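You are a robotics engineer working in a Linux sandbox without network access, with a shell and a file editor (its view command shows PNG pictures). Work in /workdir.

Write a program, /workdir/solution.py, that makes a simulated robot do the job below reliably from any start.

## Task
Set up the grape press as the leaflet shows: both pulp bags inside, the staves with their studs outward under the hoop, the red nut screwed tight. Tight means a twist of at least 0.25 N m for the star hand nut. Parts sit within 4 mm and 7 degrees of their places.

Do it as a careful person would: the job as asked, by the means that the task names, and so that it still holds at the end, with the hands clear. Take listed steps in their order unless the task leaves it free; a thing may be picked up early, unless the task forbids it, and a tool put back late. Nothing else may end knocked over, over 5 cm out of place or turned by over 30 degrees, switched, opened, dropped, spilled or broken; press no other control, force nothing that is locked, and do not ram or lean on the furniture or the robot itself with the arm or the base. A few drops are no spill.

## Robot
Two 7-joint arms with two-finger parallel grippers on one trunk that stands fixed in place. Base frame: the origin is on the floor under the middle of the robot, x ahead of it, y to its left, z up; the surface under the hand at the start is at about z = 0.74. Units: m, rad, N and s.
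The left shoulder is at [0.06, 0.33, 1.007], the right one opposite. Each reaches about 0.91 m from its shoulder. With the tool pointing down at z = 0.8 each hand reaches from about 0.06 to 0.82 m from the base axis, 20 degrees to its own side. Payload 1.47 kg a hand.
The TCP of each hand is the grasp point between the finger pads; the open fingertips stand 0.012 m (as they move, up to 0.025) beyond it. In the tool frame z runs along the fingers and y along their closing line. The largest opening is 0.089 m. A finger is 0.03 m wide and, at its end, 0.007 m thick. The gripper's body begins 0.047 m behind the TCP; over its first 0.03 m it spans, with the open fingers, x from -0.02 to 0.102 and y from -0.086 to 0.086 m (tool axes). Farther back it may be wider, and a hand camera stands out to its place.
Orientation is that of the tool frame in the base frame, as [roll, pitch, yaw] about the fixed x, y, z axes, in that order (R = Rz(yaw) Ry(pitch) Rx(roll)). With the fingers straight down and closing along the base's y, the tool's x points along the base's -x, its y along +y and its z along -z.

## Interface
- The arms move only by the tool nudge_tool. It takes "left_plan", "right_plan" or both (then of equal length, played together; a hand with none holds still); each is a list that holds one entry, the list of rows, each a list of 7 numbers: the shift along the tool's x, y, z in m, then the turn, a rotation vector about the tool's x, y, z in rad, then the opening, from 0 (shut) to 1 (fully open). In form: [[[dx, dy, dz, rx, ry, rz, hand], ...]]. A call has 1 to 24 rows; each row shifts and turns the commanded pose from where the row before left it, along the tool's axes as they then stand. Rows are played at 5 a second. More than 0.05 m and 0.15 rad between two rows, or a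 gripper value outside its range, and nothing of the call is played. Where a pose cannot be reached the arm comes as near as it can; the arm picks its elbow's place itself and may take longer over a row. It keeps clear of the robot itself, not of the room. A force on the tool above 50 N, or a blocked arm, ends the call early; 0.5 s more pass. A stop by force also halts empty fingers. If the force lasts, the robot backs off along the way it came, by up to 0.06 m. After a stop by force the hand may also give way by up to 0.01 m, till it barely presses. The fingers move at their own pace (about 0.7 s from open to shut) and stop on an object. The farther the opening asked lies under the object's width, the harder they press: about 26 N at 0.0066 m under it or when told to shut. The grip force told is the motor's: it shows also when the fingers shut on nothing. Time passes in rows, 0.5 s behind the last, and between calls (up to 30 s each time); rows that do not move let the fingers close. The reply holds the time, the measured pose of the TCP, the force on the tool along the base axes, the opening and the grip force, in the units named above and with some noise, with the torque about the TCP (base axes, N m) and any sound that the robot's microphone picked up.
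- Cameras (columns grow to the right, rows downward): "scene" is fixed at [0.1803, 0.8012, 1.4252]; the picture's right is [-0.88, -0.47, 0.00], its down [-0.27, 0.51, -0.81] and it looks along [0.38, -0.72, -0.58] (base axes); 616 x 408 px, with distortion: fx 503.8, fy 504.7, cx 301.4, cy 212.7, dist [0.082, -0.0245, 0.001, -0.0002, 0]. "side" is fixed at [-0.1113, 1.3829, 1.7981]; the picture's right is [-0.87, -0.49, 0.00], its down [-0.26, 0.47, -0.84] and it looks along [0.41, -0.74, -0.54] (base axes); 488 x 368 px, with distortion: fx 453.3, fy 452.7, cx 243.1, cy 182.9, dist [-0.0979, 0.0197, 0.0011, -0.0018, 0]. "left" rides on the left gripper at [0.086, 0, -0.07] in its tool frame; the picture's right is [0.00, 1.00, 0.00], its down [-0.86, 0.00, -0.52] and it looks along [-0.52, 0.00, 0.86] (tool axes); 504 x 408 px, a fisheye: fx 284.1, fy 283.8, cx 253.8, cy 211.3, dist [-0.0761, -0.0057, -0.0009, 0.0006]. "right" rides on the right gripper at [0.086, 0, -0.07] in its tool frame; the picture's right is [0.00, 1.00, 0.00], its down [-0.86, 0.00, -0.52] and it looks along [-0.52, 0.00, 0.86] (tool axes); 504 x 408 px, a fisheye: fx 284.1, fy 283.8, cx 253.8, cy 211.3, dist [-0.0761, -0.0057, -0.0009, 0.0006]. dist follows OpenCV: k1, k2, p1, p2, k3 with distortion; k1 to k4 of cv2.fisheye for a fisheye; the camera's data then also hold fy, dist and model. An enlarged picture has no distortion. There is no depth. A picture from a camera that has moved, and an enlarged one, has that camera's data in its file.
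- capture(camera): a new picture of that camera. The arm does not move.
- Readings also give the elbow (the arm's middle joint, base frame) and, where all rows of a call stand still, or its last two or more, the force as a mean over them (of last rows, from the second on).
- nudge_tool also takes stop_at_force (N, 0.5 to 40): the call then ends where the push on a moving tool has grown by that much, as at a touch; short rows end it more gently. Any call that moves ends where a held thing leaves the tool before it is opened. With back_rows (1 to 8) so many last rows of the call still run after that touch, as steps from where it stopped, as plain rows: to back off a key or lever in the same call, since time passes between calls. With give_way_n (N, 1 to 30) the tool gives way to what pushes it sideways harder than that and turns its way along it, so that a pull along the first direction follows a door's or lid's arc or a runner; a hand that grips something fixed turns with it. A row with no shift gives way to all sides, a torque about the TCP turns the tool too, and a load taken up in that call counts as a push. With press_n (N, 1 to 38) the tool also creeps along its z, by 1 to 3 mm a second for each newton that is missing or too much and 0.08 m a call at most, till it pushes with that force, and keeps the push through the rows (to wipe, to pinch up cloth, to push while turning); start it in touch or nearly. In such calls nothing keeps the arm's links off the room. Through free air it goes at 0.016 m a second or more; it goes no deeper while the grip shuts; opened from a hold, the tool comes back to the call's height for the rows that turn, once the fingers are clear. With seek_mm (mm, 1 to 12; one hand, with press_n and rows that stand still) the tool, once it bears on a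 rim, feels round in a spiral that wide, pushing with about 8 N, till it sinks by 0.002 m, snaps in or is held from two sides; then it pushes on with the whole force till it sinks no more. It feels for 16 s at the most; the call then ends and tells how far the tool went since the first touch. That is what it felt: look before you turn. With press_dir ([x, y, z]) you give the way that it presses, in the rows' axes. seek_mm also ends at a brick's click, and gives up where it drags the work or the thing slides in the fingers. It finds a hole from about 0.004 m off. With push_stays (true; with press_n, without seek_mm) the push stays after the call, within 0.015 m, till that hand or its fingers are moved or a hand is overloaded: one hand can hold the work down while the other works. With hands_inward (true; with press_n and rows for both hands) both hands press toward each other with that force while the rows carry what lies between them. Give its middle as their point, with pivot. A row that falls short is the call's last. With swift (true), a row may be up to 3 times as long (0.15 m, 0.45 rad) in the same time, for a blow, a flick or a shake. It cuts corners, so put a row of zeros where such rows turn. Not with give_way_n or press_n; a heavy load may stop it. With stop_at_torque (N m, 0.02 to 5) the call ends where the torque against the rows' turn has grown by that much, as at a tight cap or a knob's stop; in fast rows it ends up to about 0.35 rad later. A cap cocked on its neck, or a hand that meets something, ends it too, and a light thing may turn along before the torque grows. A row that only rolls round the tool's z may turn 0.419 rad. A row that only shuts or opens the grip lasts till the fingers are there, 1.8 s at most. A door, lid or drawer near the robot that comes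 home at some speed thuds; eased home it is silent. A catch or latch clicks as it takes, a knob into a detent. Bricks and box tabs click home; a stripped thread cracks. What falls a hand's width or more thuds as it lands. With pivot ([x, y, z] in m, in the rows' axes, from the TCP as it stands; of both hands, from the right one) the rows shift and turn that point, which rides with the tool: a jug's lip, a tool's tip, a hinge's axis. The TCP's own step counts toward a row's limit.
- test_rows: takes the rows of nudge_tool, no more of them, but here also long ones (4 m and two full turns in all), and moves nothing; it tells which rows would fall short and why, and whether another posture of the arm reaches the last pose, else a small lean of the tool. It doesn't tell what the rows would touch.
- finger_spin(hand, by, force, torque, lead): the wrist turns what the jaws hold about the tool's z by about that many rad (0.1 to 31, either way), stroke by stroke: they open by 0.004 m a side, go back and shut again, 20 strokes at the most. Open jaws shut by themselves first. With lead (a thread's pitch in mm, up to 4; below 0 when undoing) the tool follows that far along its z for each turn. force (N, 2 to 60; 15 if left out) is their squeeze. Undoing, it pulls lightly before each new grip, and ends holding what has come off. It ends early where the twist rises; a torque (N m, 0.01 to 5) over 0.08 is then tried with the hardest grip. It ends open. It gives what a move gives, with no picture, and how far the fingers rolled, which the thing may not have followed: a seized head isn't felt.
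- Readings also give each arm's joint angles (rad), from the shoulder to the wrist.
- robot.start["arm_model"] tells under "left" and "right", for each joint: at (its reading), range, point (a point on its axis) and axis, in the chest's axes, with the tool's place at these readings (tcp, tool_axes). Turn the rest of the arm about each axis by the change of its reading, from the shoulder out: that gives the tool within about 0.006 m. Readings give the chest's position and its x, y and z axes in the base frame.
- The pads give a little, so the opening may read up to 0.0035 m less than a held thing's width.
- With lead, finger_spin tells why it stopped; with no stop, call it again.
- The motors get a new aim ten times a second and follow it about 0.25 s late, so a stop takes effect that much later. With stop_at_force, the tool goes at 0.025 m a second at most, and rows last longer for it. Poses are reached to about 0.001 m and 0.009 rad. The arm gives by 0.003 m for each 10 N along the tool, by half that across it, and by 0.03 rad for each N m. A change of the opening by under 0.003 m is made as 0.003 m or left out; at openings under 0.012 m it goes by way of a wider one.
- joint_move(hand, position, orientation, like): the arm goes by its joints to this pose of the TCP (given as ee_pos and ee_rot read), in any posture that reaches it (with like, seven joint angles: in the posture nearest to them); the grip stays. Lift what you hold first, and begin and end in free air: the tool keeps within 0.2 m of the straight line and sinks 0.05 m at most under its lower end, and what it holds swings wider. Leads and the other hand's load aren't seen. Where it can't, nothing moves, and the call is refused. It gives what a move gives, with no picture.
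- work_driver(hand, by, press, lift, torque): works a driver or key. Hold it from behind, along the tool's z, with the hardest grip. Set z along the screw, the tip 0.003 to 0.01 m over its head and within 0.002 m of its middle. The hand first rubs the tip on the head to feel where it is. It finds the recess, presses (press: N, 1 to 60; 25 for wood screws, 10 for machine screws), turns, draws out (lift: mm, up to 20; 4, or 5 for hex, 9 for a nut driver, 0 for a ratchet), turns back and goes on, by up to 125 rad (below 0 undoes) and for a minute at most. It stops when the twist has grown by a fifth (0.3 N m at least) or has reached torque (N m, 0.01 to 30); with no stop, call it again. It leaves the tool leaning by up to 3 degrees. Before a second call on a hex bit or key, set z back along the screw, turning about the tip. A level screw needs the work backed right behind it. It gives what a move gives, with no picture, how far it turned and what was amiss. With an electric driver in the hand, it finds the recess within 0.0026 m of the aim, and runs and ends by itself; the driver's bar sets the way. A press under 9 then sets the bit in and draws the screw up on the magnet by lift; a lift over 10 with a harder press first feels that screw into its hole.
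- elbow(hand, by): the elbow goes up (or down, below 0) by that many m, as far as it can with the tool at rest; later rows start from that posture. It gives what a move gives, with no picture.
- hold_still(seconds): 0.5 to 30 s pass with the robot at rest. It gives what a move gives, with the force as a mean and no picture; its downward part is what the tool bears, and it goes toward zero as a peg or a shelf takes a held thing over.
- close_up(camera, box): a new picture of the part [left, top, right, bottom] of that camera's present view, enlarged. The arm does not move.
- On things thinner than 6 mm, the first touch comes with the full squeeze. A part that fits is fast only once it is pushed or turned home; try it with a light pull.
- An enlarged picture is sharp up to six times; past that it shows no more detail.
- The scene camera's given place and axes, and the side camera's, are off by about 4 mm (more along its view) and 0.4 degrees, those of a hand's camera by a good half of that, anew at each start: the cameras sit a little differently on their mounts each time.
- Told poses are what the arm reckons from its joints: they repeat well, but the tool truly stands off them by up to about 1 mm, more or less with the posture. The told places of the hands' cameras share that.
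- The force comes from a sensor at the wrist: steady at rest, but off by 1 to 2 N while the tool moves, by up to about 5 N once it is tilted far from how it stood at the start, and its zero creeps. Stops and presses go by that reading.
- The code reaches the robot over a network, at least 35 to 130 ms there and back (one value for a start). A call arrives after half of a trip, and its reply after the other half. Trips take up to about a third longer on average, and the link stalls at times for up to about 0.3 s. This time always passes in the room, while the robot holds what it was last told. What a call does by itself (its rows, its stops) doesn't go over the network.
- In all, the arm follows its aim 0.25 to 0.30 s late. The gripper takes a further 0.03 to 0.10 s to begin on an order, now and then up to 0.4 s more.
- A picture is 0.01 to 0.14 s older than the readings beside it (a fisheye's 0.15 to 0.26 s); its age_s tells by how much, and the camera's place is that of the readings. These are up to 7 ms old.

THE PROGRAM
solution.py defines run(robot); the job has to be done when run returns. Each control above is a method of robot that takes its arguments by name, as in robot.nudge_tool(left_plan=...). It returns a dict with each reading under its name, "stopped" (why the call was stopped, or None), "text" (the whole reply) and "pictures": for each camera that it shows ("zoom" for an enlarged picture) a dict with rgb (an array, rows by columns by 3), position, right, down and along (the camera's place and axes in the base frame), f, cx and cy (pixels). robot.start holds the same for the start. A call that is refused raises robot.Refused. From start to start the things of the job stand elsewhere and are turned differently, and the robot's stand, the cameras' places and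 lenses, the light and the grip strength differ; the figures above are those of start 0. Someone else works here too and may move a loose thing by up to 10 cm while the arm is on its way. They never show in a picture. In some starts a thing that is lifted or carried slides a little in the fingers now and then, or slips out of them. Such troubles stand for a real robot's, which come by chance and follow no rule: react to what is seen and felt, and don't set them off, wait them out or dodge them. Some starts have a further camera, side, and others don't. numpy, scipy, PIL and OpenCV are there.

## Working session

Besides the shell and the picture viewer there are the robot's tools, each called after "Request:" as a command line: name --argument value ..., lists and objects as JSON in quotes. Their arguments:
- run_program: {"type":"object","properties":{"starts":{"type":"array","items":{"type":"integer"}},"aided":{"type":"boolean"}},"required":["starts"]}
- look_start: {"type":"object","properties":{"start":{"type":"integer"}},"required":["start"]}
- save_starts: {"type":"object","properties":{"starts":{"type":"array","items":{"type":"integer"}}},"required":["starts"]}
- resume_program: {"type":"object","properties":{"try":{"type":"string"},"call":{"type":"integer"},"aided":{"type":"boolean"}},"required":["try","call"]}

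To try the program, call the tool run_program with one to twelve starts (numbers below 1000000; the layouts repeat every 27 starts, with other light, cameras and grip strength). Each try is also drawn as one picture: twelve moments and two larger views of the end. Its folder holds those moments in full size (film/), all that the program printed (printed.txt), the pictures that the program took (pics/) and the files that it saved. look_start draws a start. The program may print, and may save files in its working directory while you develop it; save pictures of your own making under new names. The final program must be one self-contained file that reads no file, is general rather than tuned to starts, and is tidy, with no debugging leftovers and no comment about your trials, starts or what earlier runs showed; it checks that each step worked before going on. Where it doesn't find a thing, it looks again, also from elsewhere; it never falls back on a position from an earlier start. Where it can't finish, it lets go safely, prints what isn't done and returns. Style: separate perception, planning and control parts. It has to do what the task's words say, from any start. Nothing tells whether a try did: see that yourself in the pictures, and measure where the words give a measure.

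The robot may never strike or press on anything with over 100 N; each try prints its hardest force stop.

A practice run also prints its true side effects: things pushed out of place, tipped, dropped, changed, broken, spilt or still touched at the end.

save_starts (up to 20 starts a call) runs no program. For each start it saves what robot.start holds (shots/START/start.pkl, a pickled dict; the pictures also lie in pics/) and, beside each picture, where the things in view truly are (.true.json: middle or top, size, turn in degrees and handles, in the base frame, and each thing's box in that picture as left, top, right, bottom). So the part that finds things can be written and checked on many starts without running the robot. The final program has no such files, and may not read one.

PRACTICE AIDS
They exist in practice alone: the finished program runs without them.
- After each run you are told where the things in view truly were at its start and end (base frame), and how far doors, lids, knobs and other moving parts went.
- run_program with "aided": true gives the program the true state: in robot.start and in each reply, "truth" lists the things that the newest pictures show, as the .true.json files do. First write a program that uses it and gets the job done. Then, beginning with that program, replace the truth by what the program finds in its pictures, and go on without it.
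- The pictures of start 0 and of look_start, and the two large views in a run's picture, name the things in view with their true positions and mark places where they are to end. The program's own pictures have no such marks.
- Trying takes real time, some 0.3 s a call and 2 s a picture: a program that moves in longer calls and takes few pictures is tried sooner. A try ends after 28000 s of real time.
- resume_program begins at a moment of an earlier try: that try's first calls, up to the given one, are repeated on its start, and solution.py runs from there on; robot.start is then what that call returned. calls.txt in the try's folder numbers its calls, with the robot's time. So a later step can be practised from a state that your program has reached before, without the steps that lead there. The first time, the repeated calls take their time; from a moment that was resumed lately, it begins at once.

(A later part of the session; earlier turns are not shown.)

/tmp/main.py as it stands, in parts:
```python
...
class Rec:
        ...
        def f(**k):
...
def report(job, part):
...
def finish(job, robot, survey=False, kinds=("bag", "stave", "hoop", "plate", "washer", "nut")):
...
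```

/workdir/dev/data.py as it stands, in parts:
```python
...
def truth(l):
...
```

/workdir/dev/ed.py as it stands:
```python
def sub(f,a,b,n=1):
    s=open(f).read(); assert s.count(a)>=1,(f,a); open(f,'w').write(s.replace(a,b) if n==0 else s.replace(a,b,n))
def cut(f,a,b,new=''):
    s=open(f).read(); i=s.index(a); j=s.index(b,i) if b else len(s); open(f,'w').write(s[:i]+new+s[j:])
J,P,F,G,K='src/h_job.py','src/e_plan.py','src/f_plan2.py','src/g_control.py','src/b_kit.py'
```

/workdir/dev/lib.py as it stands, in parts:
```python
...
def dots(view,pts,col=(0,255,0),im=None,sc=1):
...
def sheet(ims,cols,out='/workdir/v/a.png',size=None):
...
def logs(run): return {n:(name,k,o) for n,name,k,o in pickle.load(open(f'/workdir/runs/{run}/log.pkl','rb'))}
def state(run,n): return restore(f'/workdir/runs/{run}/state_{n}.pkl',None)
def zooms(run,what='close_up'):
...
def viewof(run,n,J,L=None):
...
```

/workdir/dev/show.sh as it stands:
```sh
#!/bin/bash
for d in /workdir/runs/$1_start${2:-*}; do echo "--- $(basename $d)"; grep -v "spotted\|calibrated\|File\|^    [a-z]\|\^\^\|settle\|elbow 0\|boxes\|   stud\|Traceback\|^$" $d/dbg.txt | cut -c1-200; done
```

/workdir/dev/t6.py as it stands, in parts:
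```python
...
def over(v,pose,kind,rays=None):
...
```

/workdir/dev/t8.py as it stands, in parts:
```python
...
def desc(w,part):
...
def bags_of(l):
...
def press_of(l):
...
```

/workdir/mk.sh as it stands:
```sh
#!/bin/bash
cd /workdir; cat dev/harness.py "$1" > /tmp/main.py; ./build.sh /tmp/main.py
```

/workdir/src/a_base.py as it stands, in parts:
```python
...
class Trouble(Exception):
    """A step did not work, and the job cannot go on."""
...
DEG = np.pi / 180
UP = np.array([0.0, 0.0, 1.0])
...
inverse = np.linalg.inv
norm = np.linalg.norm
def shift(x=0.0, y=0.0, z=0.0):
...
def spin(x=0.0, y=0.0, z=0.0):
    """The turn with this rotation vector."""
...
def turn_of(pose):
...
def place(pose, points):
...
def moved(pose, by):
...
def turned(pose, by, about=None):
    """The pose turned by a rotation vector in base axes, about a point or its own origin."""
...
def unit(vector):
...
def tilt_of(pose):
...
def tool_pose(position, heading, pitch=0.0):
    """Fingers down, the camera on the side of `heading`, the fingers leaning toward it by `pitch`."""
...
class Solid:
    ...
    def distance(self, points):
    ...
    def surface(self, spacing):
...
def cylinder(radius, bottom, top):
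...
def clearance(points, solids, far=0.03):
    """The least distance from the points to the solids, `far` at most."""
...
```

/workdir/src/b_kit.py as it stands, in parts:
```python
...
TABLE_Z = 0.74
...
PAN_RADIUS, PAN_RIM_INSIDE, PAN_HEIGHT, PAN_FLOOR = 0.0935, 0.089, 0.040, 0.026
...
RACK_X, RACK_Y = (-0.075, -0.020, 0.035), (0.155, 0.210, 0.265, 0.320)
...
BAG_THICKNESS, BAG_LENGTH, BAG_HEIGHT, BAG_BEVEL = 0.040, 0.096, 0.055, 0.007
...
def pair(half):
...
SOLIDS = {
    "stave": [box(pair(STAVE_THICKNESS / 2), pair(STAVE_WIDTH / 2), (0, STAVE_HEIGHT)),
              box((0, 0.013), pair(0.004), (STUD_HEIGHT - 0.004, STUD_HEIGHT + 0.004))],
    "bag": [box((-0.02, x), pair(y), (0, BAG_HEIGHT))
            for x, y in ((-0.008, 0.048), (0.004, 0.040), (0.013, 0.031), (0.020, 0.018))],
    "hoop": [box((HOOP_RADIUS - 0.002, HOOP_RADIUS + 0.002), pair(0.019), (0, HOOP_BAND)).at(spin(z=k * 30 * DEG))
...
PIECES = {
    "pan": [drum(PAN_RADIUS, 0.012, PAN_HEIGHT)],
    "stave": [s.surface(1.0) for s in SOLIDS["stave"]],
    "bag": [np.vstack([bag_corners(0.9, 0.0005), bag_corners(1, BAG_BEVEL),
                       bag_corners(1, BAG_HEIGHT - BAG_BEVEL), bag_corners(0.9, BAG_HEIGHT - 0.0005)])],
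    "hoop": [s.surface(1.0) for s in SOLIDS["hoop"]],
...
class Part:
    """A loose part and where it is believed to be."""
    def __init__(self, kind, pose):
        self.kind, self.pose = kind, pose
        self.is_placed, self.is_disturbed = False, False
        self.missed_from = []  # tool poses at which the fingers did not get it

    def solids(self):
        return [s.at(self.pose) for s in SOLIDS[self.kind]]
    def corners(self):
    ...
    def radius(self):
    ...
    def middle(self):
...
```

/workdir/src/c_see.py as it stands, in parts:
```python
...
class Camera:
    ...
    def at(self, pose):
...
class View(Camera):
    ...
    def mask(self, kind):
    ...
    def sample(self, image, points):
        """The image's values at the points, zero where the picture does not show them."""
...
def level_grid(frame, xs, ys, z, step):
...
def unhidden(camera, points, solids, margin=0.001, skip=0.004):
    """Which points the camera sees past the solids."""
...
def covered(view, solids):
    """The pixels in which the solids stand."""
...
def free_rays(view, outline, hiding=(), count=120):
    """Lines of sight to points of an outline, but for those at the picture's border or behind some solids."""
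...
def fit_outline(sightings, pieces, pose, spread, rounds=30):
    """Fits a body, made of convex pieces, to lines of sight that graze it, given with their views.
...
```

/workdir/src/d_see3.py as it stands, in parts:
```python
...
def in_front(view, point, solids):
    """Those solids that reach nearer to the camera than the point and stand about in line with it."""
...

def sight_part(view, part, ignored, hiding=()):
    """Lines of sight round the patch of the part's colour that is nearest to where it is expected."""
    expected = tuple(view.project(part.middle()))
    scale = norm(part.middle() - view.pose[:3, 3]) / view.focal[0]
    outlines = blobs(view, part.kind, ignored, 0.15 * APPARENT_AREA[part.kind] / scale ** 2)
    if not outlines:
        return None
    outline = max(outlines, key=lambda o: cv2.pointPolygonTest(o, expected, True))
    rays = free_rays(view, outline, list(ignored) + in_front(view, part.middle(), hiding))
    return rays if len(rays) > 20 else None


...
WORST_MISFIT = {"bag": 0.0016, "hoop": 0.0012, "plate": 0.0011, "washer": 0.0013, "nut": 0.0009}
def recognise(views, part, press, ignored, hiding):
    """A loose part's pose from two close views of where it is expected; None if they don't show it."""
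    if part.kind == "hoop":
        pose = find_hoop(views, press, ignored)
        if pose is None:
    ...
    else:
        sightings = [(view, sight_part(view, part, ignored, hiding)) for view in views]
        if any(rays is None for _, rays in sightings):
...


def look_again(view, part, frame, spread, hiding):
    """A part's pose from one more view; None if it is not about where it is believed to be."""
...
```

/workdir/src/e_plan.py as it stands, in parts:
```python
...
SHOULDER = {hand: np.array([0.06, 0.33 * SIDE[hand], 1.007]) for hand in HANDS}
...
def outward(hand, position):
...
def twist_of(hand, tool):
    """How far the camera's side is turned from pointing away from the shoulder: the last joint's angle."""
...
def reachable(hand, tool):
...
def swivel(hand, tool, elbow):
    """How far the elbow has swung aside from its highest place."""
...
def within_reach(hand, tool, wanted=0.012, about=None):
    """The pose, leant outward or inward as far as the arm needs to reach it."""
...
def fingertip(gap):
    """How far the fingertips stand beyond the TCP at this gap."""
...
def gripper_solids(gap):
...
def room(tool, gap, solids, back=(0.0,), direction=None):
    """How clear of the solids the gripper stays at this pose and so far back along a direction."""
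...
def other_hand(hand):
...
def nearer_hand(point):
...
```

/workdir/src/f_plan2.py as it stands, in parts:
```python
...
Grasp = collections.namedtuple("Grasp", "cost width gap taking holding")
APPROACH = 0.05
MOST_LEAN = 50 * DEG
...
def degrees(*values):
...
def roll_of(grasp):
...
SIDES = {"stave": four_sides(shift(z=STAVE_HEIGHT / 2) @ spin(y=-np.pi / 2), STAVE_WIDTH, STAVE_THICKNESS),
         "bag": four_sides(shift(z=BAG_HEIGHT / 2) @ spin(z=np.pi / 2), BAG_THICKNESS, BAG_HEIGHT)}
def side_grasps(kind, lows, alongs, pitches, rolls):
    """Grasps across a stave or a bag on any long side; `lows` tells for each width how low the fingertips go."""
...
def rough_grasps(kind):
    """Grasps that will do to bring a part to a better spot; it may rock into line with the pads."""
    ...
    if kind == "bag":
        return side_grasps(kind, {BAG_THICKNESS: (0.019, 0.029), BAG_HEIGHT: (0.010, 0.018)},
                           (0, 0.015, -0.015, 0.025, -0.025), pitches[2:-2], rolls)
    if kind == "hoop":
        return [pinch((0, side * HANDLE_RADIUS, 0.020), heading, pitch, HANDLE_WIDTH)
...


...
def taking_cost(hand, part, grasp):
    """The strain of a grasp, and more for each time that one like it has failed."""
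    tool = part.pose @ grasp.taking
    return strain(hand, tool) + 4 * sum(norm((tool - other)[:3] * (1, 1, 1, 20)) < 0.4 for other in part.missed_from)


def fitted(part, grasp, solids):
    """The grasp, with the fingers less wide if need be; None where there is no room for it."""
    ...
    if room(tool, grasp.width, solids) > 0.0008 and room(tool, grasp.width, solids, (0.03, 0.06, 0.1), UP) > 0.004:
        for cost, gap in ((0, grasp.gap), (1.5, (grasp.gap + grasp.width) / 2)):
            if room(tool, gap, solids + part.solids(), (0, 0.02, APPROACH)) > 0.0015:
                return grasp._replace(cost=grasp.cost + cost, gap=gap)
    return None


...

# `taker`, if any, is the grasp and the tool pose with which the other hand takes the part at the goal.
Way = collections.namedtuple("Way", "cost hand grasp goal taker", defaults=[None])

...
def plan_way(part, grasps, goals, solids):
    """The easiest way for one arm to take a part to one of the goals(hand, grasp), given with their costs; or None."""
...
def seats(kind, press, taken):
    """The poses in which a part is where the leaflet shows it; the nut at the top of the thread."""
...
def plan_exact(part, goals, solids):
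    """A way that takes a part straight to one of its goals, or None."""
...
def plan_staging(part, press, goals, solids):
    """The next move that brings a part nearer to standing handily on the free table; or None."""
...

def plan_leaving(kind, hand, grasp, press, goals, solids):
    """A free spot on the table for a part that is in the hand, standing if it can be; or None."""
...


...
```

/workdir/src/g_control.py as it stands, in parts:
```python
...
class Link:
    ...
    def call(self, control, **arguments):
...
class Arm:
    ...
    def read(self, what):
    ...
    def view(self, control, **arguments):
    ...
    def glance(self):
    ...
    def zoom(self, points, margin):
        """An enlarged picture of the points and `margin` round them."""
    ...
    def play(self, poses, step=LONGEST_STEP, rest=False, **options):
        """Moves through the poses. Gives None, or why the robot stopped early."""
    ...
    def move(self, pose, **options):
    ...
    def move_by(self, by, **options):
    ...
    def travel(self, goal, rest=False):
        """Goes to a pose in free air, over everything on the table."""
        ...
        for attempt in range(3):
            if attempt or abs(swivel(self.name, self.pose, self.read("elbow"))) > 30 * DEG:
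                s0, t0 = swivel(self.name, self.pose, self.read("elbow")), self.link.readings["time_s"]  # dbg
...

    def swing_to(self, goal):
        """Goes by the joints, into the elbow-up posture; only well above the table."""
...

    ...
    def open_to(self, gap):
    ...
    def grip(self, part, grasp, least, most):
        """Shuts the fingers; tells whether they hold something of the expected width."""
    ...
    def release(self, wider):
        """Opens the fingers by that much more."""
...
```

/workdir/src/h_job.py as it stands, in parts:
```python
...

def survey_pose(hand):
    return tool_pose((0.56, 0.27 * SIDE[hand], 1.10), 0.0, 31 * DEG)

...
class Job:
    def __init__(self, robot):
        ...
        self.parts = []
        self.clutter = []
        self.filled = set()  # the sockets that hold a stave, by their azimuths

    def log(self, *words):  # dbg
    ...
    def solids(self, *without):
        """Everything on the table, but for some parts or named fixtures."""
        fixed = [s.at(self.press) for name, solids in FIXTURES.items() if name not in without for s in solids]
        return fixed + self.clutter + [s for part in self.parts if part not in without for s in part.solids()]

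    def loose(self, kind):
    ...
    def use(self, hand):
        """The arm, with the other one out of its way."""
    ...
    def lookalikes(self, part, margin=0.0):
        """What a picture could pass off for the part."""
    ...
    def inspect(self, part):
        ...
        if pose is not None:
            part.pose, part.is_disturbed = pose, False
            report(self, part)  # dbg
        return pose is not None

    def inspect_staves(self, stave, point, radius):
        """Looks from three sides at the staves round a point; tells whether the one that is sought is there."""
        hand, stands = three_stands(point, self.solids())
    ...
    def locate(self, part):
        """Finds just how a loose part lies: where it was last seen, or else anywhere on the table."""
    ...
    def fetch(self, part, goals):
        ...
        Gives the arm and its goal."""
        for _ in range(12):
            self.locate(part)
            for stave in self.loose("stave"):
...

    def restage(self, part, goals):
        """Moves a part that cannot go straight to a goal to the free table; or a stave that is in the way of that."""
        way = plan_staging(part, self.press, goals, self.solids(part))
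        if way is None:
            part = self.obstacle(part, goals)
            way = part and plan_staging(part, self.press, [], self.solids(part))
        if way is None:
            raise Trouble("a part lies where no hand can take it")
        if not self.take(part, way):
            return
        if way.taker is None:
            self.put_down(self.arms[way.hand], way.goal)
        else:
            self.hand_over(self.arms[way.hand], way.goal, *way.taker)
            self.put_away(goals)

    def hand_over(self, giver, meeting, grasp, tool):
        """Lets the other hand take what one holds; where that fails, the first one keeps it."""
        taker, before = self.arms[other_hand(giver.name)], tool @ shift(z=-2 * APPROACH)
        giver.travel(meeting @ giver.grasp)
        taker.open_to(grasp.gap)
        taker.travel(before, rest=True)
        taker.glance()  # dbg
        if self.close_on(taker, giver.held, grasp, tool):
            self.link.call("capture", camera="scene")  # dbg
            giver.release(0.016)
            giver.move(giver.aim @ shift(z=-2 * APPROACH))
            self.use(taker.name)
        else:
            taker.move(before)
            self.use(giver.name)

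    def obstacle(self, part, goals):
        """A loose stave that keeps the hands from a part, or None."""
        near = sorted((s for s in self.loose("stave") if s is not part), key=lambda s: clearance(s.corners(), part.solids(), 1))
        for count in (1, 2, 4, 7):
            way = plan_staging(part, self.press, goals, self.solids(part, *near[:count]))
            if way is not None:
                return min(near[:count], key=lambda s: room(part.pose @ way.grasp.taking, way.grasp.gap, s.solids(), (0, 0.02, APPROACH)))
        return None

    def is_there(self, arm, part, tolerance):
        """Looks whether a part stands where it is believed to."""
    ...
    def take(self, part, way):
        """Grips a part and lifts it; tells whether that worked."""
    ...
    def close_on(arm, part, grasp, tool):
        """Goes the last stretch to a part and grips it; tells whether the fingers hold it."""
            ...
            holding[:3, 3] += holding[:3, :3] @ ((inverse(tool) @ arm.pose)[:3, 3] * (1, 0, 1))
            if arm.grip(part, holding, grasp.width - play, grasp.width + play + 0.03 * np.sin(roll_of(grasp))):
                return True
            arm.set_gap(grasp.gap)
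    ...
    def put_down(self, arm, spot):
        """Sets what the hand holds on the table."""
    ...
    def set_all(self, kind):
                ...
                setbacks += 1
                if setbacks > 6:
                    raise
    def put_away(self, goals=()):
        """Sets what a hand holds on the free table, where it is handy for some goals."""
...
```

```bash
cd /workdir && python3 - <<'E'
exec(open('dev/ed.py').read())
S3='src/d_see3.py'
sub(K,'''        self.missed_from = []  # tool poses at which the fingers did not get it
''','''        self.missed_from = []  # tool poses at which the fingers did not get it
        self.cloth = np.zeros((0, 3))  # places beside it that a cloth may fill
''')
sub(S3,'''def sight_part(view, part, ignored, hiding=()):''','''CLOTH_CELL = 0.004


def cloth_mask(view, press):
    """Where a view shows the red cloth that lies on the table."""
    red = view.mask("pan") & ~covered(view, [cylinder(PAN_RADIUS + 0.006, 0, PAN_HEIGHT).at(press)])
    return cv2.morphologyEx(red.astype(np.uint8), cv2.MORPH_OPEN, np.ones((5, 5), np.uint8))


def cloth_beside(views, part, press):
    """The cells round a part that some view shows as cloth and none as free."""
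    span = pair(part.radius() + 0.01)
    cells = np.vstack([level_grid(shift(*part.middle()[:2]), span, span, z, CLOTH_CELL).reshape(-1, 3)
                       for z in np.arange(TABLE_Z, part.corners()[:, 2].max() + 0.01, CLOTH_CELL)])
    is_red = np.array([view.sample(cloth_mask(view, press), cells) > 0.5 for view in views])
    cells, is_red = cells[is_red.any(0)], is_red[:, is_red.any(0)]
    is_free = np.any([~red & unhidden(view, cells, part.solids()) for view, red in zip(views, is_red)]
                     + [solid.distance(cells) < 0.002 for solid in part.solids()], 0)
    return cells[~is_free]


def sight_part(view, part, press, ignored, hiding):''')
sub(S3,'''    rays = free_rays(view, outline, list(ignored) + in_front(view, part.middle(), hiding))
''','''    if part.kind != "nut":
        outline = outline[cv2.dilate(cloth_mask(view, press), np.ones((15, 15), np.uint8))[tuple(outline[:, ::-1].astype(int).T)] == 0]
    rays = free_rays(view, outline, list(ignored) + in_front(view, part.middle(), hiding))
''')
sub(S3,'sight_part(view, part, ignored, hiding)) for view','sight_part(view, part, press, ignored, hiding)) for view')
sub(S3,'''def look_again(''','''def see_offered(views, bag, press, hiding):
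    """The pose of a bag that one hand holds out to the other, from the views of both."""
    sightings = [(view, sight_part(view, bag, press, (), hiding)) for view in views]
    if all(rays is not None for _, rays in sightings):
        pose, misfit = fit_outline(sightings, PIECES["bag"], bag.pose, [0.01, 0.01, 0.003, 0.01, 0.01, 0.2])
        print("   offered", ((inverse(bag.pose) @ pose)[:3, 3] * 1000).round(1), (turn_of(inverse(bag.pose) @ pose) / DEG).round(1), "mis", round(misfit * 1000, 2))  # dbg
        if misfit < WORST_MISFIT["bag"]:
            return pose
    return bag.pose


def look_again(''')
sub(J,'''            part.pose, part.is_disturbed = pose, False
            report(self, part)  # dbg
        return pose is not None
''','''            part.pose, part.is_disturbed = pose, False
            if part.kind != "nut":
                part.cloth = cloth_beside(views, part, self.press)
            report(self, part)  # dbg
        return pose is not None
''')
sub(F,'''    """The strain of a grasp, and more for each time that one like it has failed."""
    tool = part.pose @ grasp.taking
''','''    """The strain of a grasp, and more for each time that one like it has failed."""
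    tool = part.pose @ grasp.taking
    if abs((part.pose @ grasp.holding)[2, 1]) > np.sin(MOST_LEAN):
        return np.inf
''')
cut(F,'def fitted(','\n\n# ---','''def snag(cloth, tool, gap):
    """How much cloth, in cubic centimetres, may lie where the fingers pass and close."""
    x, y, z = place(inverse(tool), cloth).T
    return ((np.abs(x) < 0.018) & (np.abs(y) < gap / 2 + 0.004) & (z < fingertip(gap) + 0.002)).sum() * (100 * CLOTH_CELL) ** 3


def fitted(part, grasp, solids):
    """The grasp, with the fingers less wide if that is safer; None where there is no room for it."""
    tool = part.pose @ grasp.taking
    if room(tool, grasp.width, solids) > 0.0008 and room(tool, grasp.width, solids, (0.03, 0.06, 0.1), UP) > 0.004:
        gaps = ((0, grasp.gap), (1.5, (grasp.gap + grasp.width) / 2))
        for cost, gap in sorted((cost + 3 * snag(part.cloth, tool, gap), gap) for cost, gap in gaps):
            if room(tool, gap, solids + part.solids(), (0, 0.02, APPROACH)) > 0.0015:
                return grasp._replace(cost=grasp.cost + cost, gap=gap)
    return None
''')
sub(F,'(0, 0.015, -0.015, 0.025, -0.025), pitches[2:-2], rolls)','(0, 0.015, -0.015, 0.025, -0.025, 0.033, -0.033), pitches[2:-2], rolls)')
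E
cat > dev/t26.py <<'E'
from lib import *
import builtins
def print(*a,**k):
    if 'recognise' not in str(a[0]): builtins.print(*a,**k)
ims=[]
for s in (27,32,34,44):
    run=f'030_start{s}'; L=logs(run); n0=min(int(f.split('_')[-1][:-4]) for f in glob.glob(f'/workdir/runs/{run}/state_*')); J=state(run,n0)
    ns=sorted(zooms(run))[6:8]; V=[viewof(run,n,J,L) for n in ns]
    for p in J.parts: p.cloth=np.zeros((0,3))
    bag=max(J.loose('bag'),key=lambda b:b.pose[1,3]); t=time.time()
    bag.pose=recognise(V,bag,J.press,J.lookalikes(bag),J.solids(bag,'table','board')); bag.cloth=cloth_beside(V,bag,J.press)
    G=seats('bag',J.press,[]); t1=time.time()
    w=plan_exact(bag,G,J.solids(bag)); how='exact'
    if not w: w=plan_staging(bag,J.press,G,J.solids(bag)); how='stage'
    tool=bag.pose@w.grasp.taking
    print(s,len(bag.cloth),round(t1-t),round(time.time()-t1),how,'taker' if w.taker else '','cost',round(w.cost,1),'gap',round(w.grasp.gap,3),'snag',round(snag(bag.cloth,tool,w.grasp.gap),2),'roll',round(roll_of(w.grasp)/DEG),'lean',round(np.arccos(-tool[2,2])/DEG),'tip in bag',place(w.grasp.taking,[0,0,fingertip(w.grasp.gap)]).round(3),'goal tilt',round(tilt_of(w.goal)/DEG))
    for v in V:
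        pts=np.vstack([x.surface(.004) for x in gripper_solids(w.grasp.gap)[:1]+gripper_solids(w.grasp.gap)[4:5]])
        ims.append(dots(v,place(tool,pts)))
sheet(ims,4,size=400)
E
cd dev && python3 t26.py
```

```text
   recognise bag [0.606  0.3956 0.7571] yaw -55.5 tilt 74.7 mis 0.29
27 3587 0 12 stage taker cost 11.6 gap 0.066 snag 0.13 roll 0 lean 16 tip in bag [ 0.002 -0.029  0.028] goal tilt 133
   recognise bag [0.7763 0.3538 0.7579] yaw 177.7 tilt 89.7 mis 0.56
32 2273 0 5 stage taker cost 20.7 gap 0.066 snag 2.75 roll 6 lean 11 tip in bag [-0.006  0.008  0.028] goal tilt 135
   recognise bag [0.6811 0.4219 0.7519] yaw -77.1 tilt 0.0 mis 0.41
34 507 0 0 exact  cost 2.4 gap 0.061 snag 0.0 roll 0 lean 13 tip in bag [0.    0.025 0.033] goal tilt 0
   recognise bag [0.7224 0.5139 0.752 ] yaw -63.4 tilt 0.0 mis 0.31
44 53 0 1 stage  cost 1.1 gap 0.061 snag 0.0 roll 0 lean 0 tip in bag [0.    0.    0.022] goal tilt 0
```

View /workdir/v/a.png

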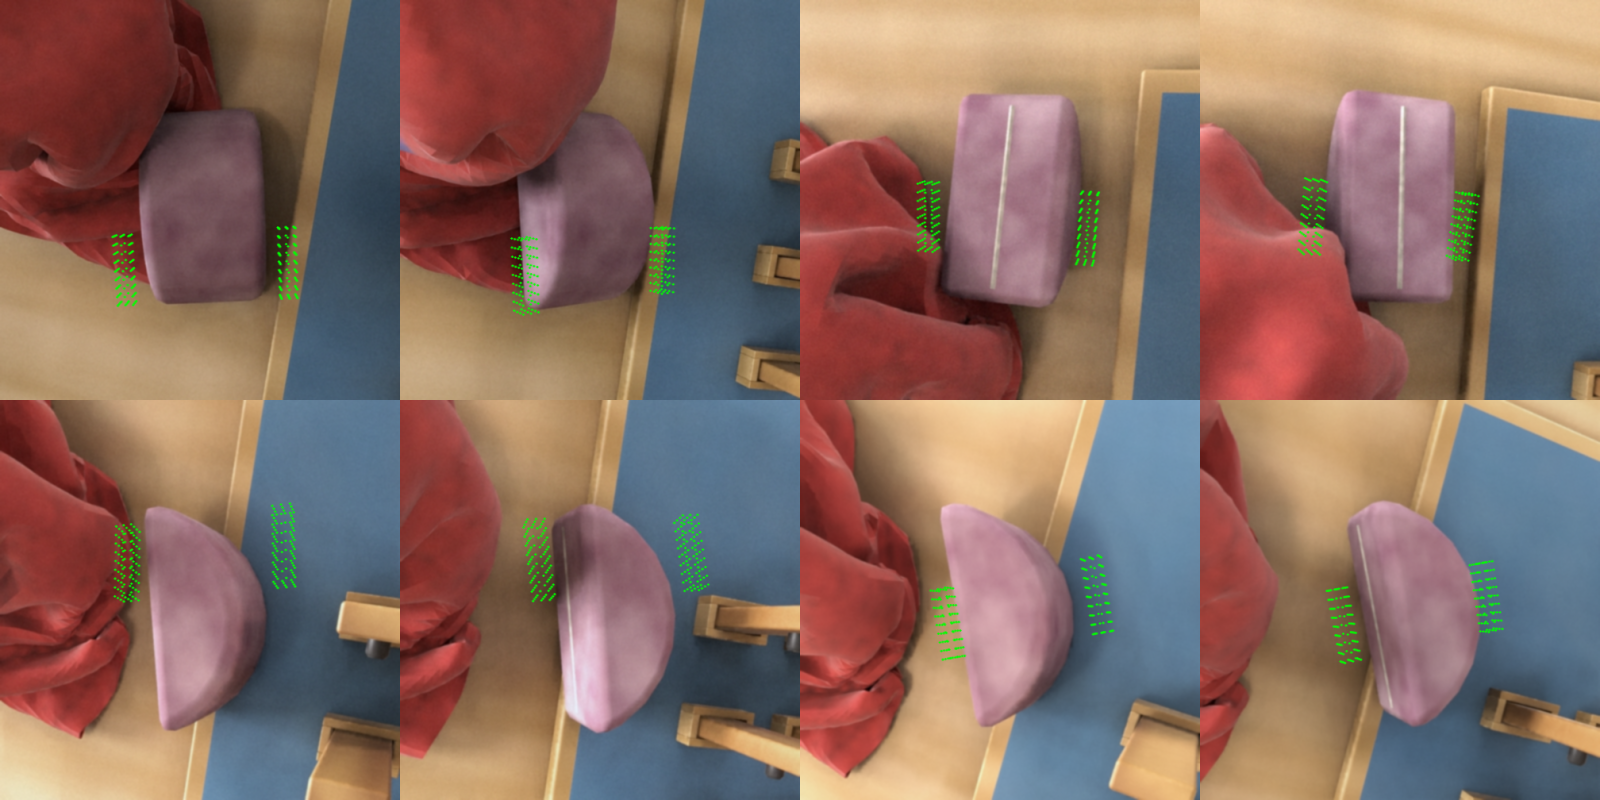

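```bash
cd /workdir && python3 - <<'E'
exec(open('dev/ed.py').read())
sub(F,'''        gaps = ((0, grasp.gap), (1.5, (grasp.gap + grasp.width) / 2))
        for cost, gap in sorted((cost + 3 * snag(part.cloth, tool, gap), gap) for cost, gap in gaps):
            if room(tool, gap, solids + part.solids(), (0, 0.02, APPROACH)) > 0.0015:
                return grasp._replace(cost=grasp.cost + cost, gap=gap)
''','''        for cost, gap in ((0, grasp.gap), (1.5, (grasp.gap + grasp.width) / 2)):
            risk = snag(part.cloth, tool, gap)
            if risk < 0.7 and room(tool, gap, solids + part.solids(), (0, 0.02, APPROACH)) > 0.0015:
                return grasp._replace(cost=grasp.cost + cost + 5 * risk, gap=gap)
''')
sub(F,'''        return side_grasps(kind, {BAG_THICKNESS: (0.019, 0.029), BAG_HEIGHT: (0.010, 0.018)},
                           (0, 0.015, -0.015, 0.025, -0.025, 0.033, -0.033), pitches[2:-2], rolls)
''','''        grasps = side_grasps(kind, {BAG_THICKNESS: (0.019, 0.029), BAG_HEIGHT: (0.008, 0.017)},
                             (0, 0.015, -0.015, 0.025, -0.025, 0.033, -0.033), pitches[2:-2], rolls)
        return [g for g in grasps if clearance(place(g.holding, [[0, 0, fingertip(g.width) - 0.011]]), SOLIDS[kind]) < 0]
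''')
sub(F,'''def plan_leaving(''','''def shoves(part):
    """Ways in which shut fingers can slide or turn a part where it lies:
    the point they push at, the direction, and the poses that the part goes through."""
    middle, shares = part.middle(), np.linspace(0, 1, 5)
    axis = unit(part.pose[:3, 2 if part.kind == "stave" else 1] * (1, 1, 0))

    def extent(way):
        return ((part.corners() - middle) @ way).max()

    for quarter in range(4):
        way = place(spin(z=quarter * np.pi / 2), axis)
        contact = middle - extent(-way) * way
        for distance in (0.03, 0.06, 0.1):
            yield contact, way, [moved(part.pose, t * distance * way) for t in shares]
        for end, angle in itertools.product((axis, -axis), degrees(25, 40, 55)) if quarter % 2 and part.kind in SIDES else ():
            turn, pivot = np.cross(end, way) * angle, middle - 0.45 * extent(-end) * end
            yield (contact + 0.7 * extent(end) * end, place(spin(*turn / 2), way),
                   [turned(part.pose, t * turn, pivot) for t in shares])


def pusher(hand, part, contact, way, poses, solids):
    """The tool poses with which a hand does a shove, from just before the part on; or None."""
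    tips = place(shift(z=fingertip(0)), [[x, y, 0] for x in pair(0.0155) for y in pair(0.007)])
    track = [place(pose @ inverse(part.pose), contact * (1, 1, 0) + part.corners()[:, 2].min() * UP) for pose in poses]
    far = max(track, key=lambda point: norm(point - SHOULDER[hand]))
    for lean, twist in itertools.product(degrees(0, 20, 35, 48, 58), degrees(90, -90, 0, 60, -60, 30, -30, 120, -120)):
        heading = outward(hand, far)
        axes = tool_pose((0, 0, 0), heading, lean) @ spin(z=-twist)
        corners = place(axes, tips)
        nose, lowest = corners[np.argmax(corners @ (way - 0.1 * UP))], corners[:, 2].min()
        tools = [moved(axes, point - nose * (1, 1, 0) + (0.003 - lowest) * UP) for point in [track[0] - 0.015 * way] + track]
        if (nose[2] - lowest < 0.013 and all(reachable(hand, tool) for tool in tools)
                and room(tools[0], 0, solids + part.solids(), (0, 0.03, 0.06, 0.1), UP) > 0.0015
                and min(room(tool, 0, solids) for tool in tools[1:]) > 0.0015):
            return tools
    return None


def plan_push(part, press, goals, solids):
    """A push that leaves a part where a hand can take it; or None. The way's grasp holds the
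    tool before the push, and `track` all its poses."""
    ways = []
    for contact, way, poses in shoves(part):
        there = Part(part.kind, poses[-1])
        there.cloth, body = part.cloth, np.vstack([s.surface(0.012) for s in Part(part.kind, np.eye(4)).solids()])
        if min(clearance(place(pose, body) + 0.004 * UP, solids) for pose in poses[1:]) < -0.001:
            continue
        hand = nearer_hand(part.middle())
        tools = pusher(hand, part, contact, way, poses, solids)
        onward = tools and plan_way(there, rough_grasps(part.kind), lambda hand, grasp: [(0, there.pose)], solids)
        if onward:
            start = inverse(part.pose) @ tools[0]
            ways.append(Way(onward.cost + 30 * norm((tools[-1] - tools[0])[:3, 3]), hand, Grasp(0, 0, 0, start, start),
                            there.pose, track=tools))
    return min(ways, key=lambda way: way.cost, default=None)


def plan_leaving(''')
sub(F,'''# `taker`, if any, is the grasp and the tool pose with which the other hand takes the part at the goal.
Way = collections.namedtuple("Way", "cost hand grasp goal taker", defaults=[None])''','''# `taker`, if any, is the grasp and the tool pose with which the other hand takes the part at the goal;
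# `track`, if any, is the tool poses of a push.
Way = collections.namedtuple("Way", "cost hand grasp goal taker track", defaults=[None, None])''')
cut(J,'    def restage(','    def is_there(','''    def restage(self, part, goals):
        """Moves a part that cannot go straight to a goal to a handier spot; or a stave that is in the way of that."""
        way = self.first_move(part, goals, plan_staging) or self.first_move(part, goals, plan_push)
        if way is None:
            raise Trouble(f"the {part.kind} lies where no hand can take it")
        part, way = way
        if way.track:
            self.push(part, way)
        elif self.take(part, way):
            if way.taker:
                self.hand_over(self.arms[way.hand], way.goal, *way.taker)
                self.put_away(goals)
            else:
                self.put_down(self.arms[way.hand], way.goal)

    def first_move(self, part, goals, planner):
        """The part and the way that a planner finds for it, or else a stave that bars that way and
        how to set it aside; or None."""
        near = sorted((s for s in self.loose("stave") if s is not part), key=lambda s: clearance(s.corners(), part.solids(), 1))
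        for count in (0, 1, 2, 4, 7):
            way = planner(part, self.press, goals, self.solids(part, *near[:count]))
            if way is not None and count == 0:
                return part, way
            if way is not None:
                tools = way.track or [part.pose @ way.grasp.taking]
                for stave in sorted(near[:count], key=lambda s: min(room(t, way.grasp.gap, s.solids(), (0, APPROACH)) for t in tools)):
                    aside = plan_staging(stave, self.press, [], self.solids(stave))
                    if aside is not None:
                        return stave, aside
        return None

    def push(self, part, way):
        """Slides or turns a part with shut fingers."""
        arm, start = self.use(way.hand), way.track[0]
        self.log("push", part.kind, way.hand, [t[:3, 3].round(3) for t in (start, way.track[-1])], "lean", round(np.arccos(-start[2, 2]) / DEG))  # dbg
        arm.open_to(0)
        arm.travel(within_reach(arm.name, moved(start, 0.04 * UP), 0.004))
        if not arm.move(start, stop_at_force=4):
            arm.play(way.track[1:], stop_at_force=7)
            part.pose = way.goal
            arm.move_by(0.006 * unit((way.track[-2] - way.track[-1])[:3, 3]))
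        arm.move(within_reach(arm.name, moved(arm.aim, 0.05 * UP), 0.004))
        part.is_disturbed = True

    def hand_over(self, giver, meeting, grasp, tool):
        """Lets the other hand take the bag that one holds; where that fails, the first one keeps it."""
        taker, bag = self.arms[other_hand(giver.name)], giver.held
        giver.travel(meeting @ giver.grasp)
        taker.open_to(grasp.gap)
        taker.travel(tool @ shift(z=-2 * APPROACH), rest=True)
        bag.pose = meeting
        views = [arm.zoom(bag.corners(), 0.02) for arm in (giver, taker)]
        tool = see_offered(views, bag, self.press, giver.solids() + taker.solids()) @ inverse(meeting) @ tool
        taker.move(tool @ shift(z=-APPROACH))
        if self.close_on(taker, bag, grasp, tool):
            self.link.call("capture", camera="scene")  # dbg
            giver.release(0.016)
            giver.move(giver.aim @ shift(z=-2 * APPROACH))
            self.use(taker.name)
        else:
            taker.glance()  # dbg
            taker.move(taker.aim @ shift(z=-2 * APPROACH))
            self.use(giver.name)

''')
sub(G,'''            if attempt or abs(swivel(''','''            if attempt == 2:
                self.unwind()
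            elif attempt or abs(swivel(''')
sub(G,'''    def swing_to(self, goal):''','''    def unwind(self):
        """Rises well above the table and takes up the usual posture, where the wrist has turned over."""
        high = moved(self.aim, max(1.08 - self.aim[2, 3], 0) * UP)
        self.move(within_reach(self.name, high))
        self.swing_to(within_reach(self.name, tool_pose(self.aim[:3, 3], outward(self.name, self.aim[:3, 3]))))

    def swing_to(self, goal):''')
E
cat > dev/t22.py <<'E'
from t8 import *
for l in [int(a) for a in sys.argv[1:]]:
    press=press_of(l); rack=[Part('stave',press@shift(x,y,0)@spin(z=np.pi)) for x in RACK_X for y in RACK_Y]
    T=[t for t in truth(l)['things'] if 'bag' in t['name']]; B=[b for b,_ in bags_of(l)]
    for b,t in zip(B,T):
        if t['tilt']>45: b.pose=shift(*t['centre'])@spin(z=(t['yaw']+90)*DEG)@spin(y=(90 if l==5 else -90)*DEG)@shift(z=-.0275)
    job=object.__new__(Job); job.press=press; job.parts=rack+B; job.clutter=[]; G=seats('bag',press,[])
    for b,t in zip(B,T):
        r=[]; t0=time.time()
        for k in range(5):
            w=plan_exact(b,G,job.solids(b))
            if w: r.append('E'); break
            w=job.first_move(b,G,plan_staging) or job.first_move(b,G,plan_push)
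            if not w: r.append('NONE'); break
            p,w=w
            if w.track: r.append(f'PUSH cost {w.cost:.1f} {w.track[0][:3,3].round(3)} {w.track[-1][:3,3].round(3)} lean {np.arccos(-w.track[0][2,2])/DEG:.0f} turn {(turn_of(w.goal@inverse(p.pose))/DEG).round()}')
            else: r.append(p.kind+' '+desc(w,p)+f' gap{w.grasp.gap*1000:.0f} tilt{tilt_of(w.goal)/DEG:.0f}')
            p.pose=w.goal
            if w.taker: r.append(f'TAKER lean{np.arccos(-w.taker[1][2,2])/DEG:.0f} tw{twist_of(other_hand(w.hand),w.taker[1])/DEG:.0f}'); b.pose=plan_leaving('bag',other_hand(w.hand),w.taker[0],press,G,job.solids(b))
        print(l,t['tilt'],round(time.time()-t0),' | '.join(r))
E
cd dev && nproc && (python3 t26.py | grep -v recog & timeout 500 python3 t22.py 13; wait)
```

```text
2
27 3587 0 10 stage taker cost 11.9 gap 0.066 snag 0.13 roll 0 lean 16 tip in bag [ 0.001 -0.029  0.028] goal tilt 133
32 2273 0 5 stage  cost 1.8 gap 0.078 snag 0.0 roll 0 lean 9 tip in bag [ 0.001 -0.021  0.028] goal tilt 90
34 507 0 0 exact  cost 2.4 gap 0.061 snag 0.0 roll 0 lean 13 tip in bag [0.    0.025 0.033] goal tilt 0
44 53 0 1 stage  cost 1.1 gap 0.061 snag 0.0 roll 0 lean 0 tip in bag [0.    0.    0.022] goal tilt 0
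13 90 34 PUSH cost 9.8 [0.838 0.347 0.765] [0.905 0.332 0.765] lean 48 turn [ -0.   0. -55.] | bag left c6.8 w0.055 lean40 roll6 sl0.023->lean40 sl0.309 tw-16 gap78 tilt90 | bag left c6.8 w0.055 lean10 roll0 sl0.079->lean47 sl0.278 tw56 gap78 tilt47 | TAKER lean47 tw-30 | E
13 0 0 E
```

```bash
cd /workdir && python3 - <<'E'
exec(open('dev/ed.py').read())
sub(J,'''            if arm.grip(part, holding, grasp.width - play, grasp.width + play + 0.03 * np.sin(roll_of(grasp))):
''','''            more = 0.0015 if snag(part.cloth, tool, grasp.gap) else play + 0.03 * np.sin(roll_of(grasp))
            if arm.grip(part, holding, grasp.width - play, grasp.width + more):
''')
sub(J,'for _ in range(12):\n            self.locate(part)','for _ in range(MOST_TAKES):\n            self.locate(part)')
sub(J,'if setbacks > 6:','if setbacks > MOST_SETBACKS:')
sub(J,'def survey_pose(hand):','''MOST_TAKES, MOST_SETBACKS = 14, 6


def survey_pose(hand):''')
sub(J,'''        self.clutter = []
''','')
sub(J,'fixed + self.clutter + [','fixed + [')
E
cat > dev/m_g.py <<'E'
MOST_TAKES, MOST_SETBACKS = 6, 1
def main(robot):
    job = Job(robot)
    finish(job, robot, True, ("bag",))
E
./mk.sh dev/m_g.py
```

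```text
(no output)
```

Request:
run_program --starts '[27,32,40]' --aided true

```text
start 27: the program ran to its end; ended at 175 s after 93 calls; force stops 0; side effects: none; picture: runs/031_start27/film.png
truly, at the start (base frame, m): grape press pan middle [0.595, -0.02, 0.831], turned -90.0 degrees; grape pulp bag middle [0.598, 0.419, 0.766], turned -168.0 degrees; grape pulp bag middle [0.732, 0.145, 0.779], turned -90.0 degrees; press stave middle [0.526, 0.3, 0.799], turned -90.0 degrees; press stave middle [0.526, 0.245, 0.799], turned -90.0 degrees; press stave middle [0.526, 0.19, 0.799], turned -90.0 degrees; press stave middle [0.526, 0.135, 0.799], turned -90.0 degrees; press stave middle [0.581, 0.3, 0.799], turned -90.0 degrees; press stave middle [0.581, 0.245, 0.799], turned -90.0 degrees; press stave middle [0.581, 0.19, 0.799], turned -90.0 degrees; press stave middle [0.581, 0.135, 0.799], turned -90.0 degrees; press stave middle [0.636, 0.3, 0.799], turned -90.0 degrees; press stave middle [0.636, 0.245, 0.799], turned -90.0 degrees; press stave middle [0.636, 0.19, 0.799], turned -90.0 degrees; press stave middle [0.636, 0.135, 0.799], turned -90.0 degrees; press hoop middle [0.57, -0.26, 0.778], turned -90.0 degrees
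truly, at the end (base frame, m): grape press pan middle [0.595, -0.02, 0.831], turned -90.0 degrees; grape pulp bag middle [0.574, -0.02, 0.805], turned -90.0 degrees; grape pulp bag middle [0.635, -0.021, 0.805], turned -91.0 degrees; press stave middle [0.526, 0.3, 0.799], turned -90.0 degrees; press stave middle [0.526, 0.245, 0.799], turned -90.0 degrees; press stave middle [0.526, 0.19, 0.799], turned -90.0 degrees; press stave middle [0.526, 0.135, 0.799], turned -90.0 degrees; press stave middle [0.581, 0.3, 0.799], turned -90.0 degrees; press stave middle [0.581, 0.245, 0.799], turned -90.0 degrees; press stave middle [0.581, 0.19, 0.799], turned -90.0 degrees; press stave middle [0.581, 0.135, 0.799], turned -90.0 degrees; press stave middle [0.636, 0.3, 0.799], turned -90.0 degrees; press stave middle [0.636, 0.245, 0.799], turned -90.0 degrees; press stave middle [0.636, 0.19, 0.799], turned -90.0 degrees; press stave middle [0.636, 0.135, 0.799], turned -90.0 degrees; press hoop middle [0.57, -0.26, 0.778], turned -90.0 degrees
== checkpoint bag call 91 t 168.9
ALL DONE ('bag',)

start 32: the program ran to its end; ended at 278 s after 129 calls; force stops 0; side effects: none; picture: runs/031_start32/film.png
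truly, at the start (base frame, m): grape press pan middle [0.645, -0.07, 0.831], turned -90.0 degrees; grape pulp bag middle [0.777, 0.381, 0.76], turned 0.0 degrees; grape pulp bag middle [0.782, 0.095, 0.779], turned -90.0 degrees; press stave middle [0.576, 0.25, 0.799], turned -90.0 degrees; press stave middle [0.576, 0.195, 0.799], turned -90.0 degrees; press stave middle [0.576, 0.14, 0.799], turned -90.0 degrees; press stave middle [0.576, 0.085, 0.799], turned -90.0 degrees; press stave middle [0.631, 0.25, 0.799], turned -90.0 degrees; press stave middle [0.631, 0.195, 0.799], turned -90.0 degrees; press stave middle [0.631, 0.14, 0.799], turned -90.0 degrees; press stave middle [0.631, 0.085, 0.799], turned -90.0 degrees; press stave middle [0.686, 0.25, 0.799], turned -90.0 degrees; press stave middle [0.686, 0.195, 0.799], turned -90.0 degrees; press stave middle [0.686, 0.14, 0.799], turned -90.0 degrees; press stave middle [0.686, 0.085, 0.799], turned -90.0 degrees; press hoop middle [0.62, -0.31, 0.778], turned -90.0 degrees
truly, at the end (base frame, m): grape press pan middle [0.645, -0.07, 0.831], turned -90.0 degrees; grape pulp bag middle [0.625, -0.071, 0.805], turned 91.0 degrees; grape pulp bag middle [0.684, -0.069, 0.805], turned -91.0 degrees; press stave middle [0.576, 0.25, 0.799], turned -90.0 degrees; press stave middle [0.576, 0.195, 0.799], turned -90.0 degrees; press stave middle [0.576, 0.14, 0.799], turned -90.0 degrees; press stave middle [0.576, 0.085, 0.799], turned -90.0 degrees; press stave middle [0.631, 0.25, 0.799], turned -90.0 degrees; press stave middle [0.631, 0.195, 0.799], turned -90.0 degrees; press stave middle [0.631, 0.14, 0.799], turned -90.0 degrees; press stave middle [0.631, 0.085, 0.799], turned -90.0 degrees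; press stave middle [0.686, 0.25, 0.799], turned -90.0 degrees; press stave middle [0.686, 0.195, 0.799], turned -90.0 degrees; press stave middle [0.686, 0.14, 0.799], turned -90.0 degrees; press stave middle [0.686, 0.085, 0.799], turned -90.0 degrees; press hoop middle [0.62, -0.31, 0.778], turned -90.0 degrees
== checkpoint bag call 127 t 272.0
ALL DONE ('bag',)

start 40: the program ran to its end; ended at 110 s after 53 calls; force stops 0; side effects: none; picture: runs/031_start40/film.png
truly, at the start (base frame, m): grape press pan middle [0.645, -0.07, 0.831], turned -90.0 degrees; grape pulp bag middle [0.896, 0.288, 0.76], turned 84.0 degrees; grape pulp bag middle [0.79, 0.066, 0.779], turned -5.0 degrees; press stave middle [0.576, 0.25, 0.799], turned -90.0 degrees; press stave middle [0.576, 0.195, 0.799], turned -90.0 degrees; press stave middle [0.576, 0.14, 0.799], turned -90.0 degrees; press stave middle [0.576, 0.085, 0.799], turned -90.0 degrees; press stave middle [0.631, 0.25, 0.799], turned -90.0 degrees; press stave middle [0.631, 0.195, 0.799], turned -90.0 degrees; press stave middle [0.631, 0.14, 0.799], turned -90.0 degrees; press stave middle [0.631, 0.085, 0.799], turned -90.0 degrees; press stave middle [0.686, 0.25, 0.799], turned -90.0 degrees; press stave middle [0.686, 0.195, 0.799], turned -90.0 degrees; press stave middle [0.686, 0.14, 0.799], turned -90.0 degrees; press stave middle [0.686, 0.085, 0.799], turned -90.0 degrees; press hoop middle [0.62, -0.31, 0.778], turned -90.0 degrees
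truly, at the end (base frame, m): grape press pan middle [0.645, -0.07, 0.831], turned -90.0 degrees; grape pulp bag middle [0.896, 0.288, 0.76], turned 84.0 degrees; grape pulp bag middle [0.686, -0.07, 0.805], turned -90.0 degrees; press stave middle [0.576, 0.25, 0.799], turned -90.0 degrees; press stave middle [0.576, 0.195, 0.799], turned -90.0 degrees; press stave middle [0.576, 0.14, 0.799], turned -90.0 degrees; press stave middle [0.576, 0.085, 0.799], turned -90.0 degrees; press stave middle [0.631, 0.25, 0.799], turned -90.0 degrees; press stave middle [0.631, 0.195, 0.799], turned -90.0 degrees; press stave middle [0.631, 0.14, 0.799], turned -90.0 degrees; press stave middle [0.631, 0.085, 0.799], turned -90.0 degrees; press stave middle [0.686, 0.25, 0.799], turned -90.0 degrees; press stave middle [0.686, 0.195, 0.799], turned -90.0 degrees; press stave middle [0.686, 0.14, 0.799], turned -90.0 degrees; press stave middle [0.686, 0.085, 0.799], turned -90.0 degrees; press hoop middle [0.62, -0.31, 0.778], turned -90.0 degrees
== checkpoint trouble call 50 t 83.8
TROUBLE Trouble('the bag lies where no hand can take it')
```

```bash
cd /workdir; dev/show.sh 031 | grep -v "again\|TRUTH\|elsewhere\|checkpoint\|lowered"
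```

```text
--- 031_start27
   recognise bag [0.7328 0.147  0.7527] yaw 0.1 tilt 0.0 mis 0.2
[48s #29] take bag left cost 1.5 w 0.04 0.061 roll 0 lean [20, 20] to [ 0.635 -0.018  0.778] 0
   grip bag 0.038 23.6 [0.5 0.4 0. ]
[72s #43] placed True
   recognise bag [0.6062 0.3954 0.7577] yaw -52.4 tilt 74.9 mis 0.3
[80s #48] take bag left cost 11.9 w 0.055 0.066 roll 0 lean [15, 47] to [ 0.396 -0.018  0.901] 133
   grip bag 0.0547 23.5 [ 0.2  0.2 -0.2]
   offered [ 1.8 -4.4  1.6] [ 0.6 -0.  -6.8] mis 0.51
   grip bag 0.0384 23.6 [ 0.2  0.7 -0.3]
[134s #68] put down [-0.0005 -0.     -0.0006] [ 0.3 -0.6 -0.9]
   recognise bag [ 0.4192 -0.0179  0.7389] yaw 120.3 tilt 0.0 mis 0.27
[143s #75] take bag right cost 1.1 w 0.04 0.061 roll 0 lean [20, 20] to [ 0.577 -0.018  0.778] 0
   grip bag 0.038 23.5 [ 0.4  0.1 -0.2]
[169s #91] placed True
ALL DONE ('bag',)
real 500 {'nudge_tool': 428, 'joint_move': 14, 'hold_still': 5, 'capture': 10, 'close_up': 24, 'elbow': 6}
--- 031_start32
   recognise bag [0.7819 0.0945 0.7529] yaw 0.0 tilt 0.0 mis 0.27
[49s #30] take bag left cost 4.0 w 0.04 0.061 roll 6 lean [21, 20] to [ 0.467 -0.01   0.74 ] 0
   grip bag 0.0428 27.6 [-0.6  0.6  0.4]
[72s #38] put down [-0.0004  0.0009  0.0023] [-0.2  0.9  0.2]
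   recognise bag [ 0.4653 -0.0119  0.7404] yaw 60.0 tilt 0.0 mis 0.23
[91s #48] take bag left cost 1.1 w 0.04 0.061 roll 0 lean [20, 20] to [ 0.684 -0.07   0.778] 0
   grip bag 0.0381 28.3 [0.1 0.5 0.2]
[117s #64] placed True
   recognise bag [0.776  0.3536 0.758 ] yaw 178.8 tilt 89.9 mis 0.6
[125s #69] take bag left cost 1.8 w 0.055 0.078 roll 0 lean [10, 20] to [0.481 0.026 0.759] 90
   grip bag 0.0557 27.6 [ 0.  -0.3 -0.1]
[150s #77] put down [0.0011 0.0008 0.0015] [-0.5  0.5 -0.6]
   recognise bag [0.4785 0.0261 0.7578] yaw 33.3 tilt 89.6 mis 0.49
[161s #84] take bag left cost 7.9 w 0.055 0.078 roll 0 lean [2, 47] to [0.464 0.018 0.863] 47
   grip bag 0.0552 27.6 [-0.3  0.3  0.2]
   offered [-1.5 -3.6 -0.9] [ 0.5 -0.5  2. ] mis 0.81
   grip bag 0.0384 27.7 [-0.7 -0.1  0. ]
[232s #104] put down [-0.0011 -0.0003  0.001 ] [-0.1 -0.5  0.3]
   recognise bag [ 0.4691 -0.0097  0.7401] yaw -91.4 tilt 0.0 mis 0.33
[246s #112] take bag left cost 1.2 w 0.04 0.061 roll 0 lean [20, 20] to [ 0.626 -0.07   0.778] 0
   grip bag 0.0375 27.8 [-0.4  1.1  0.2]
[272s #127] placed True
ALL DONE ('bag',)
real 782 {'nudge_tool': 678, 'joint_move': 11, 'hold_still': 6, 'capture': 12, 'close_up': 28, 'elbow': 5}
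--- 031_start40
   recognise bag [0.7896 0.067  0.7514] yaw 85.7 tilt 0.0 mis 0.26
[50s #31] take bag left cost 1.1 w 0.04 0.061 roll 0 lean [20, 20] to [ 0.683 -0.069  0.778] 0
   grip bag 0.038 27.8 [ 0.5 -1.   0.7]
[76s #45] placed True
   recognise bag [0.8678 0.2906 0.7597] yaw -93.1 tilt 90.2 mis 0.4
<run_path>.Trouble: the bag lies where no hand can take it
TROUBLE Trouble('the bag lies where no hand can take it')
real 239 {'nudge_tool': 129, 'joint_move': 11, 'hold_still': 4, 'capture': 48, 'close_up': 15, 'elbow': 5}
```

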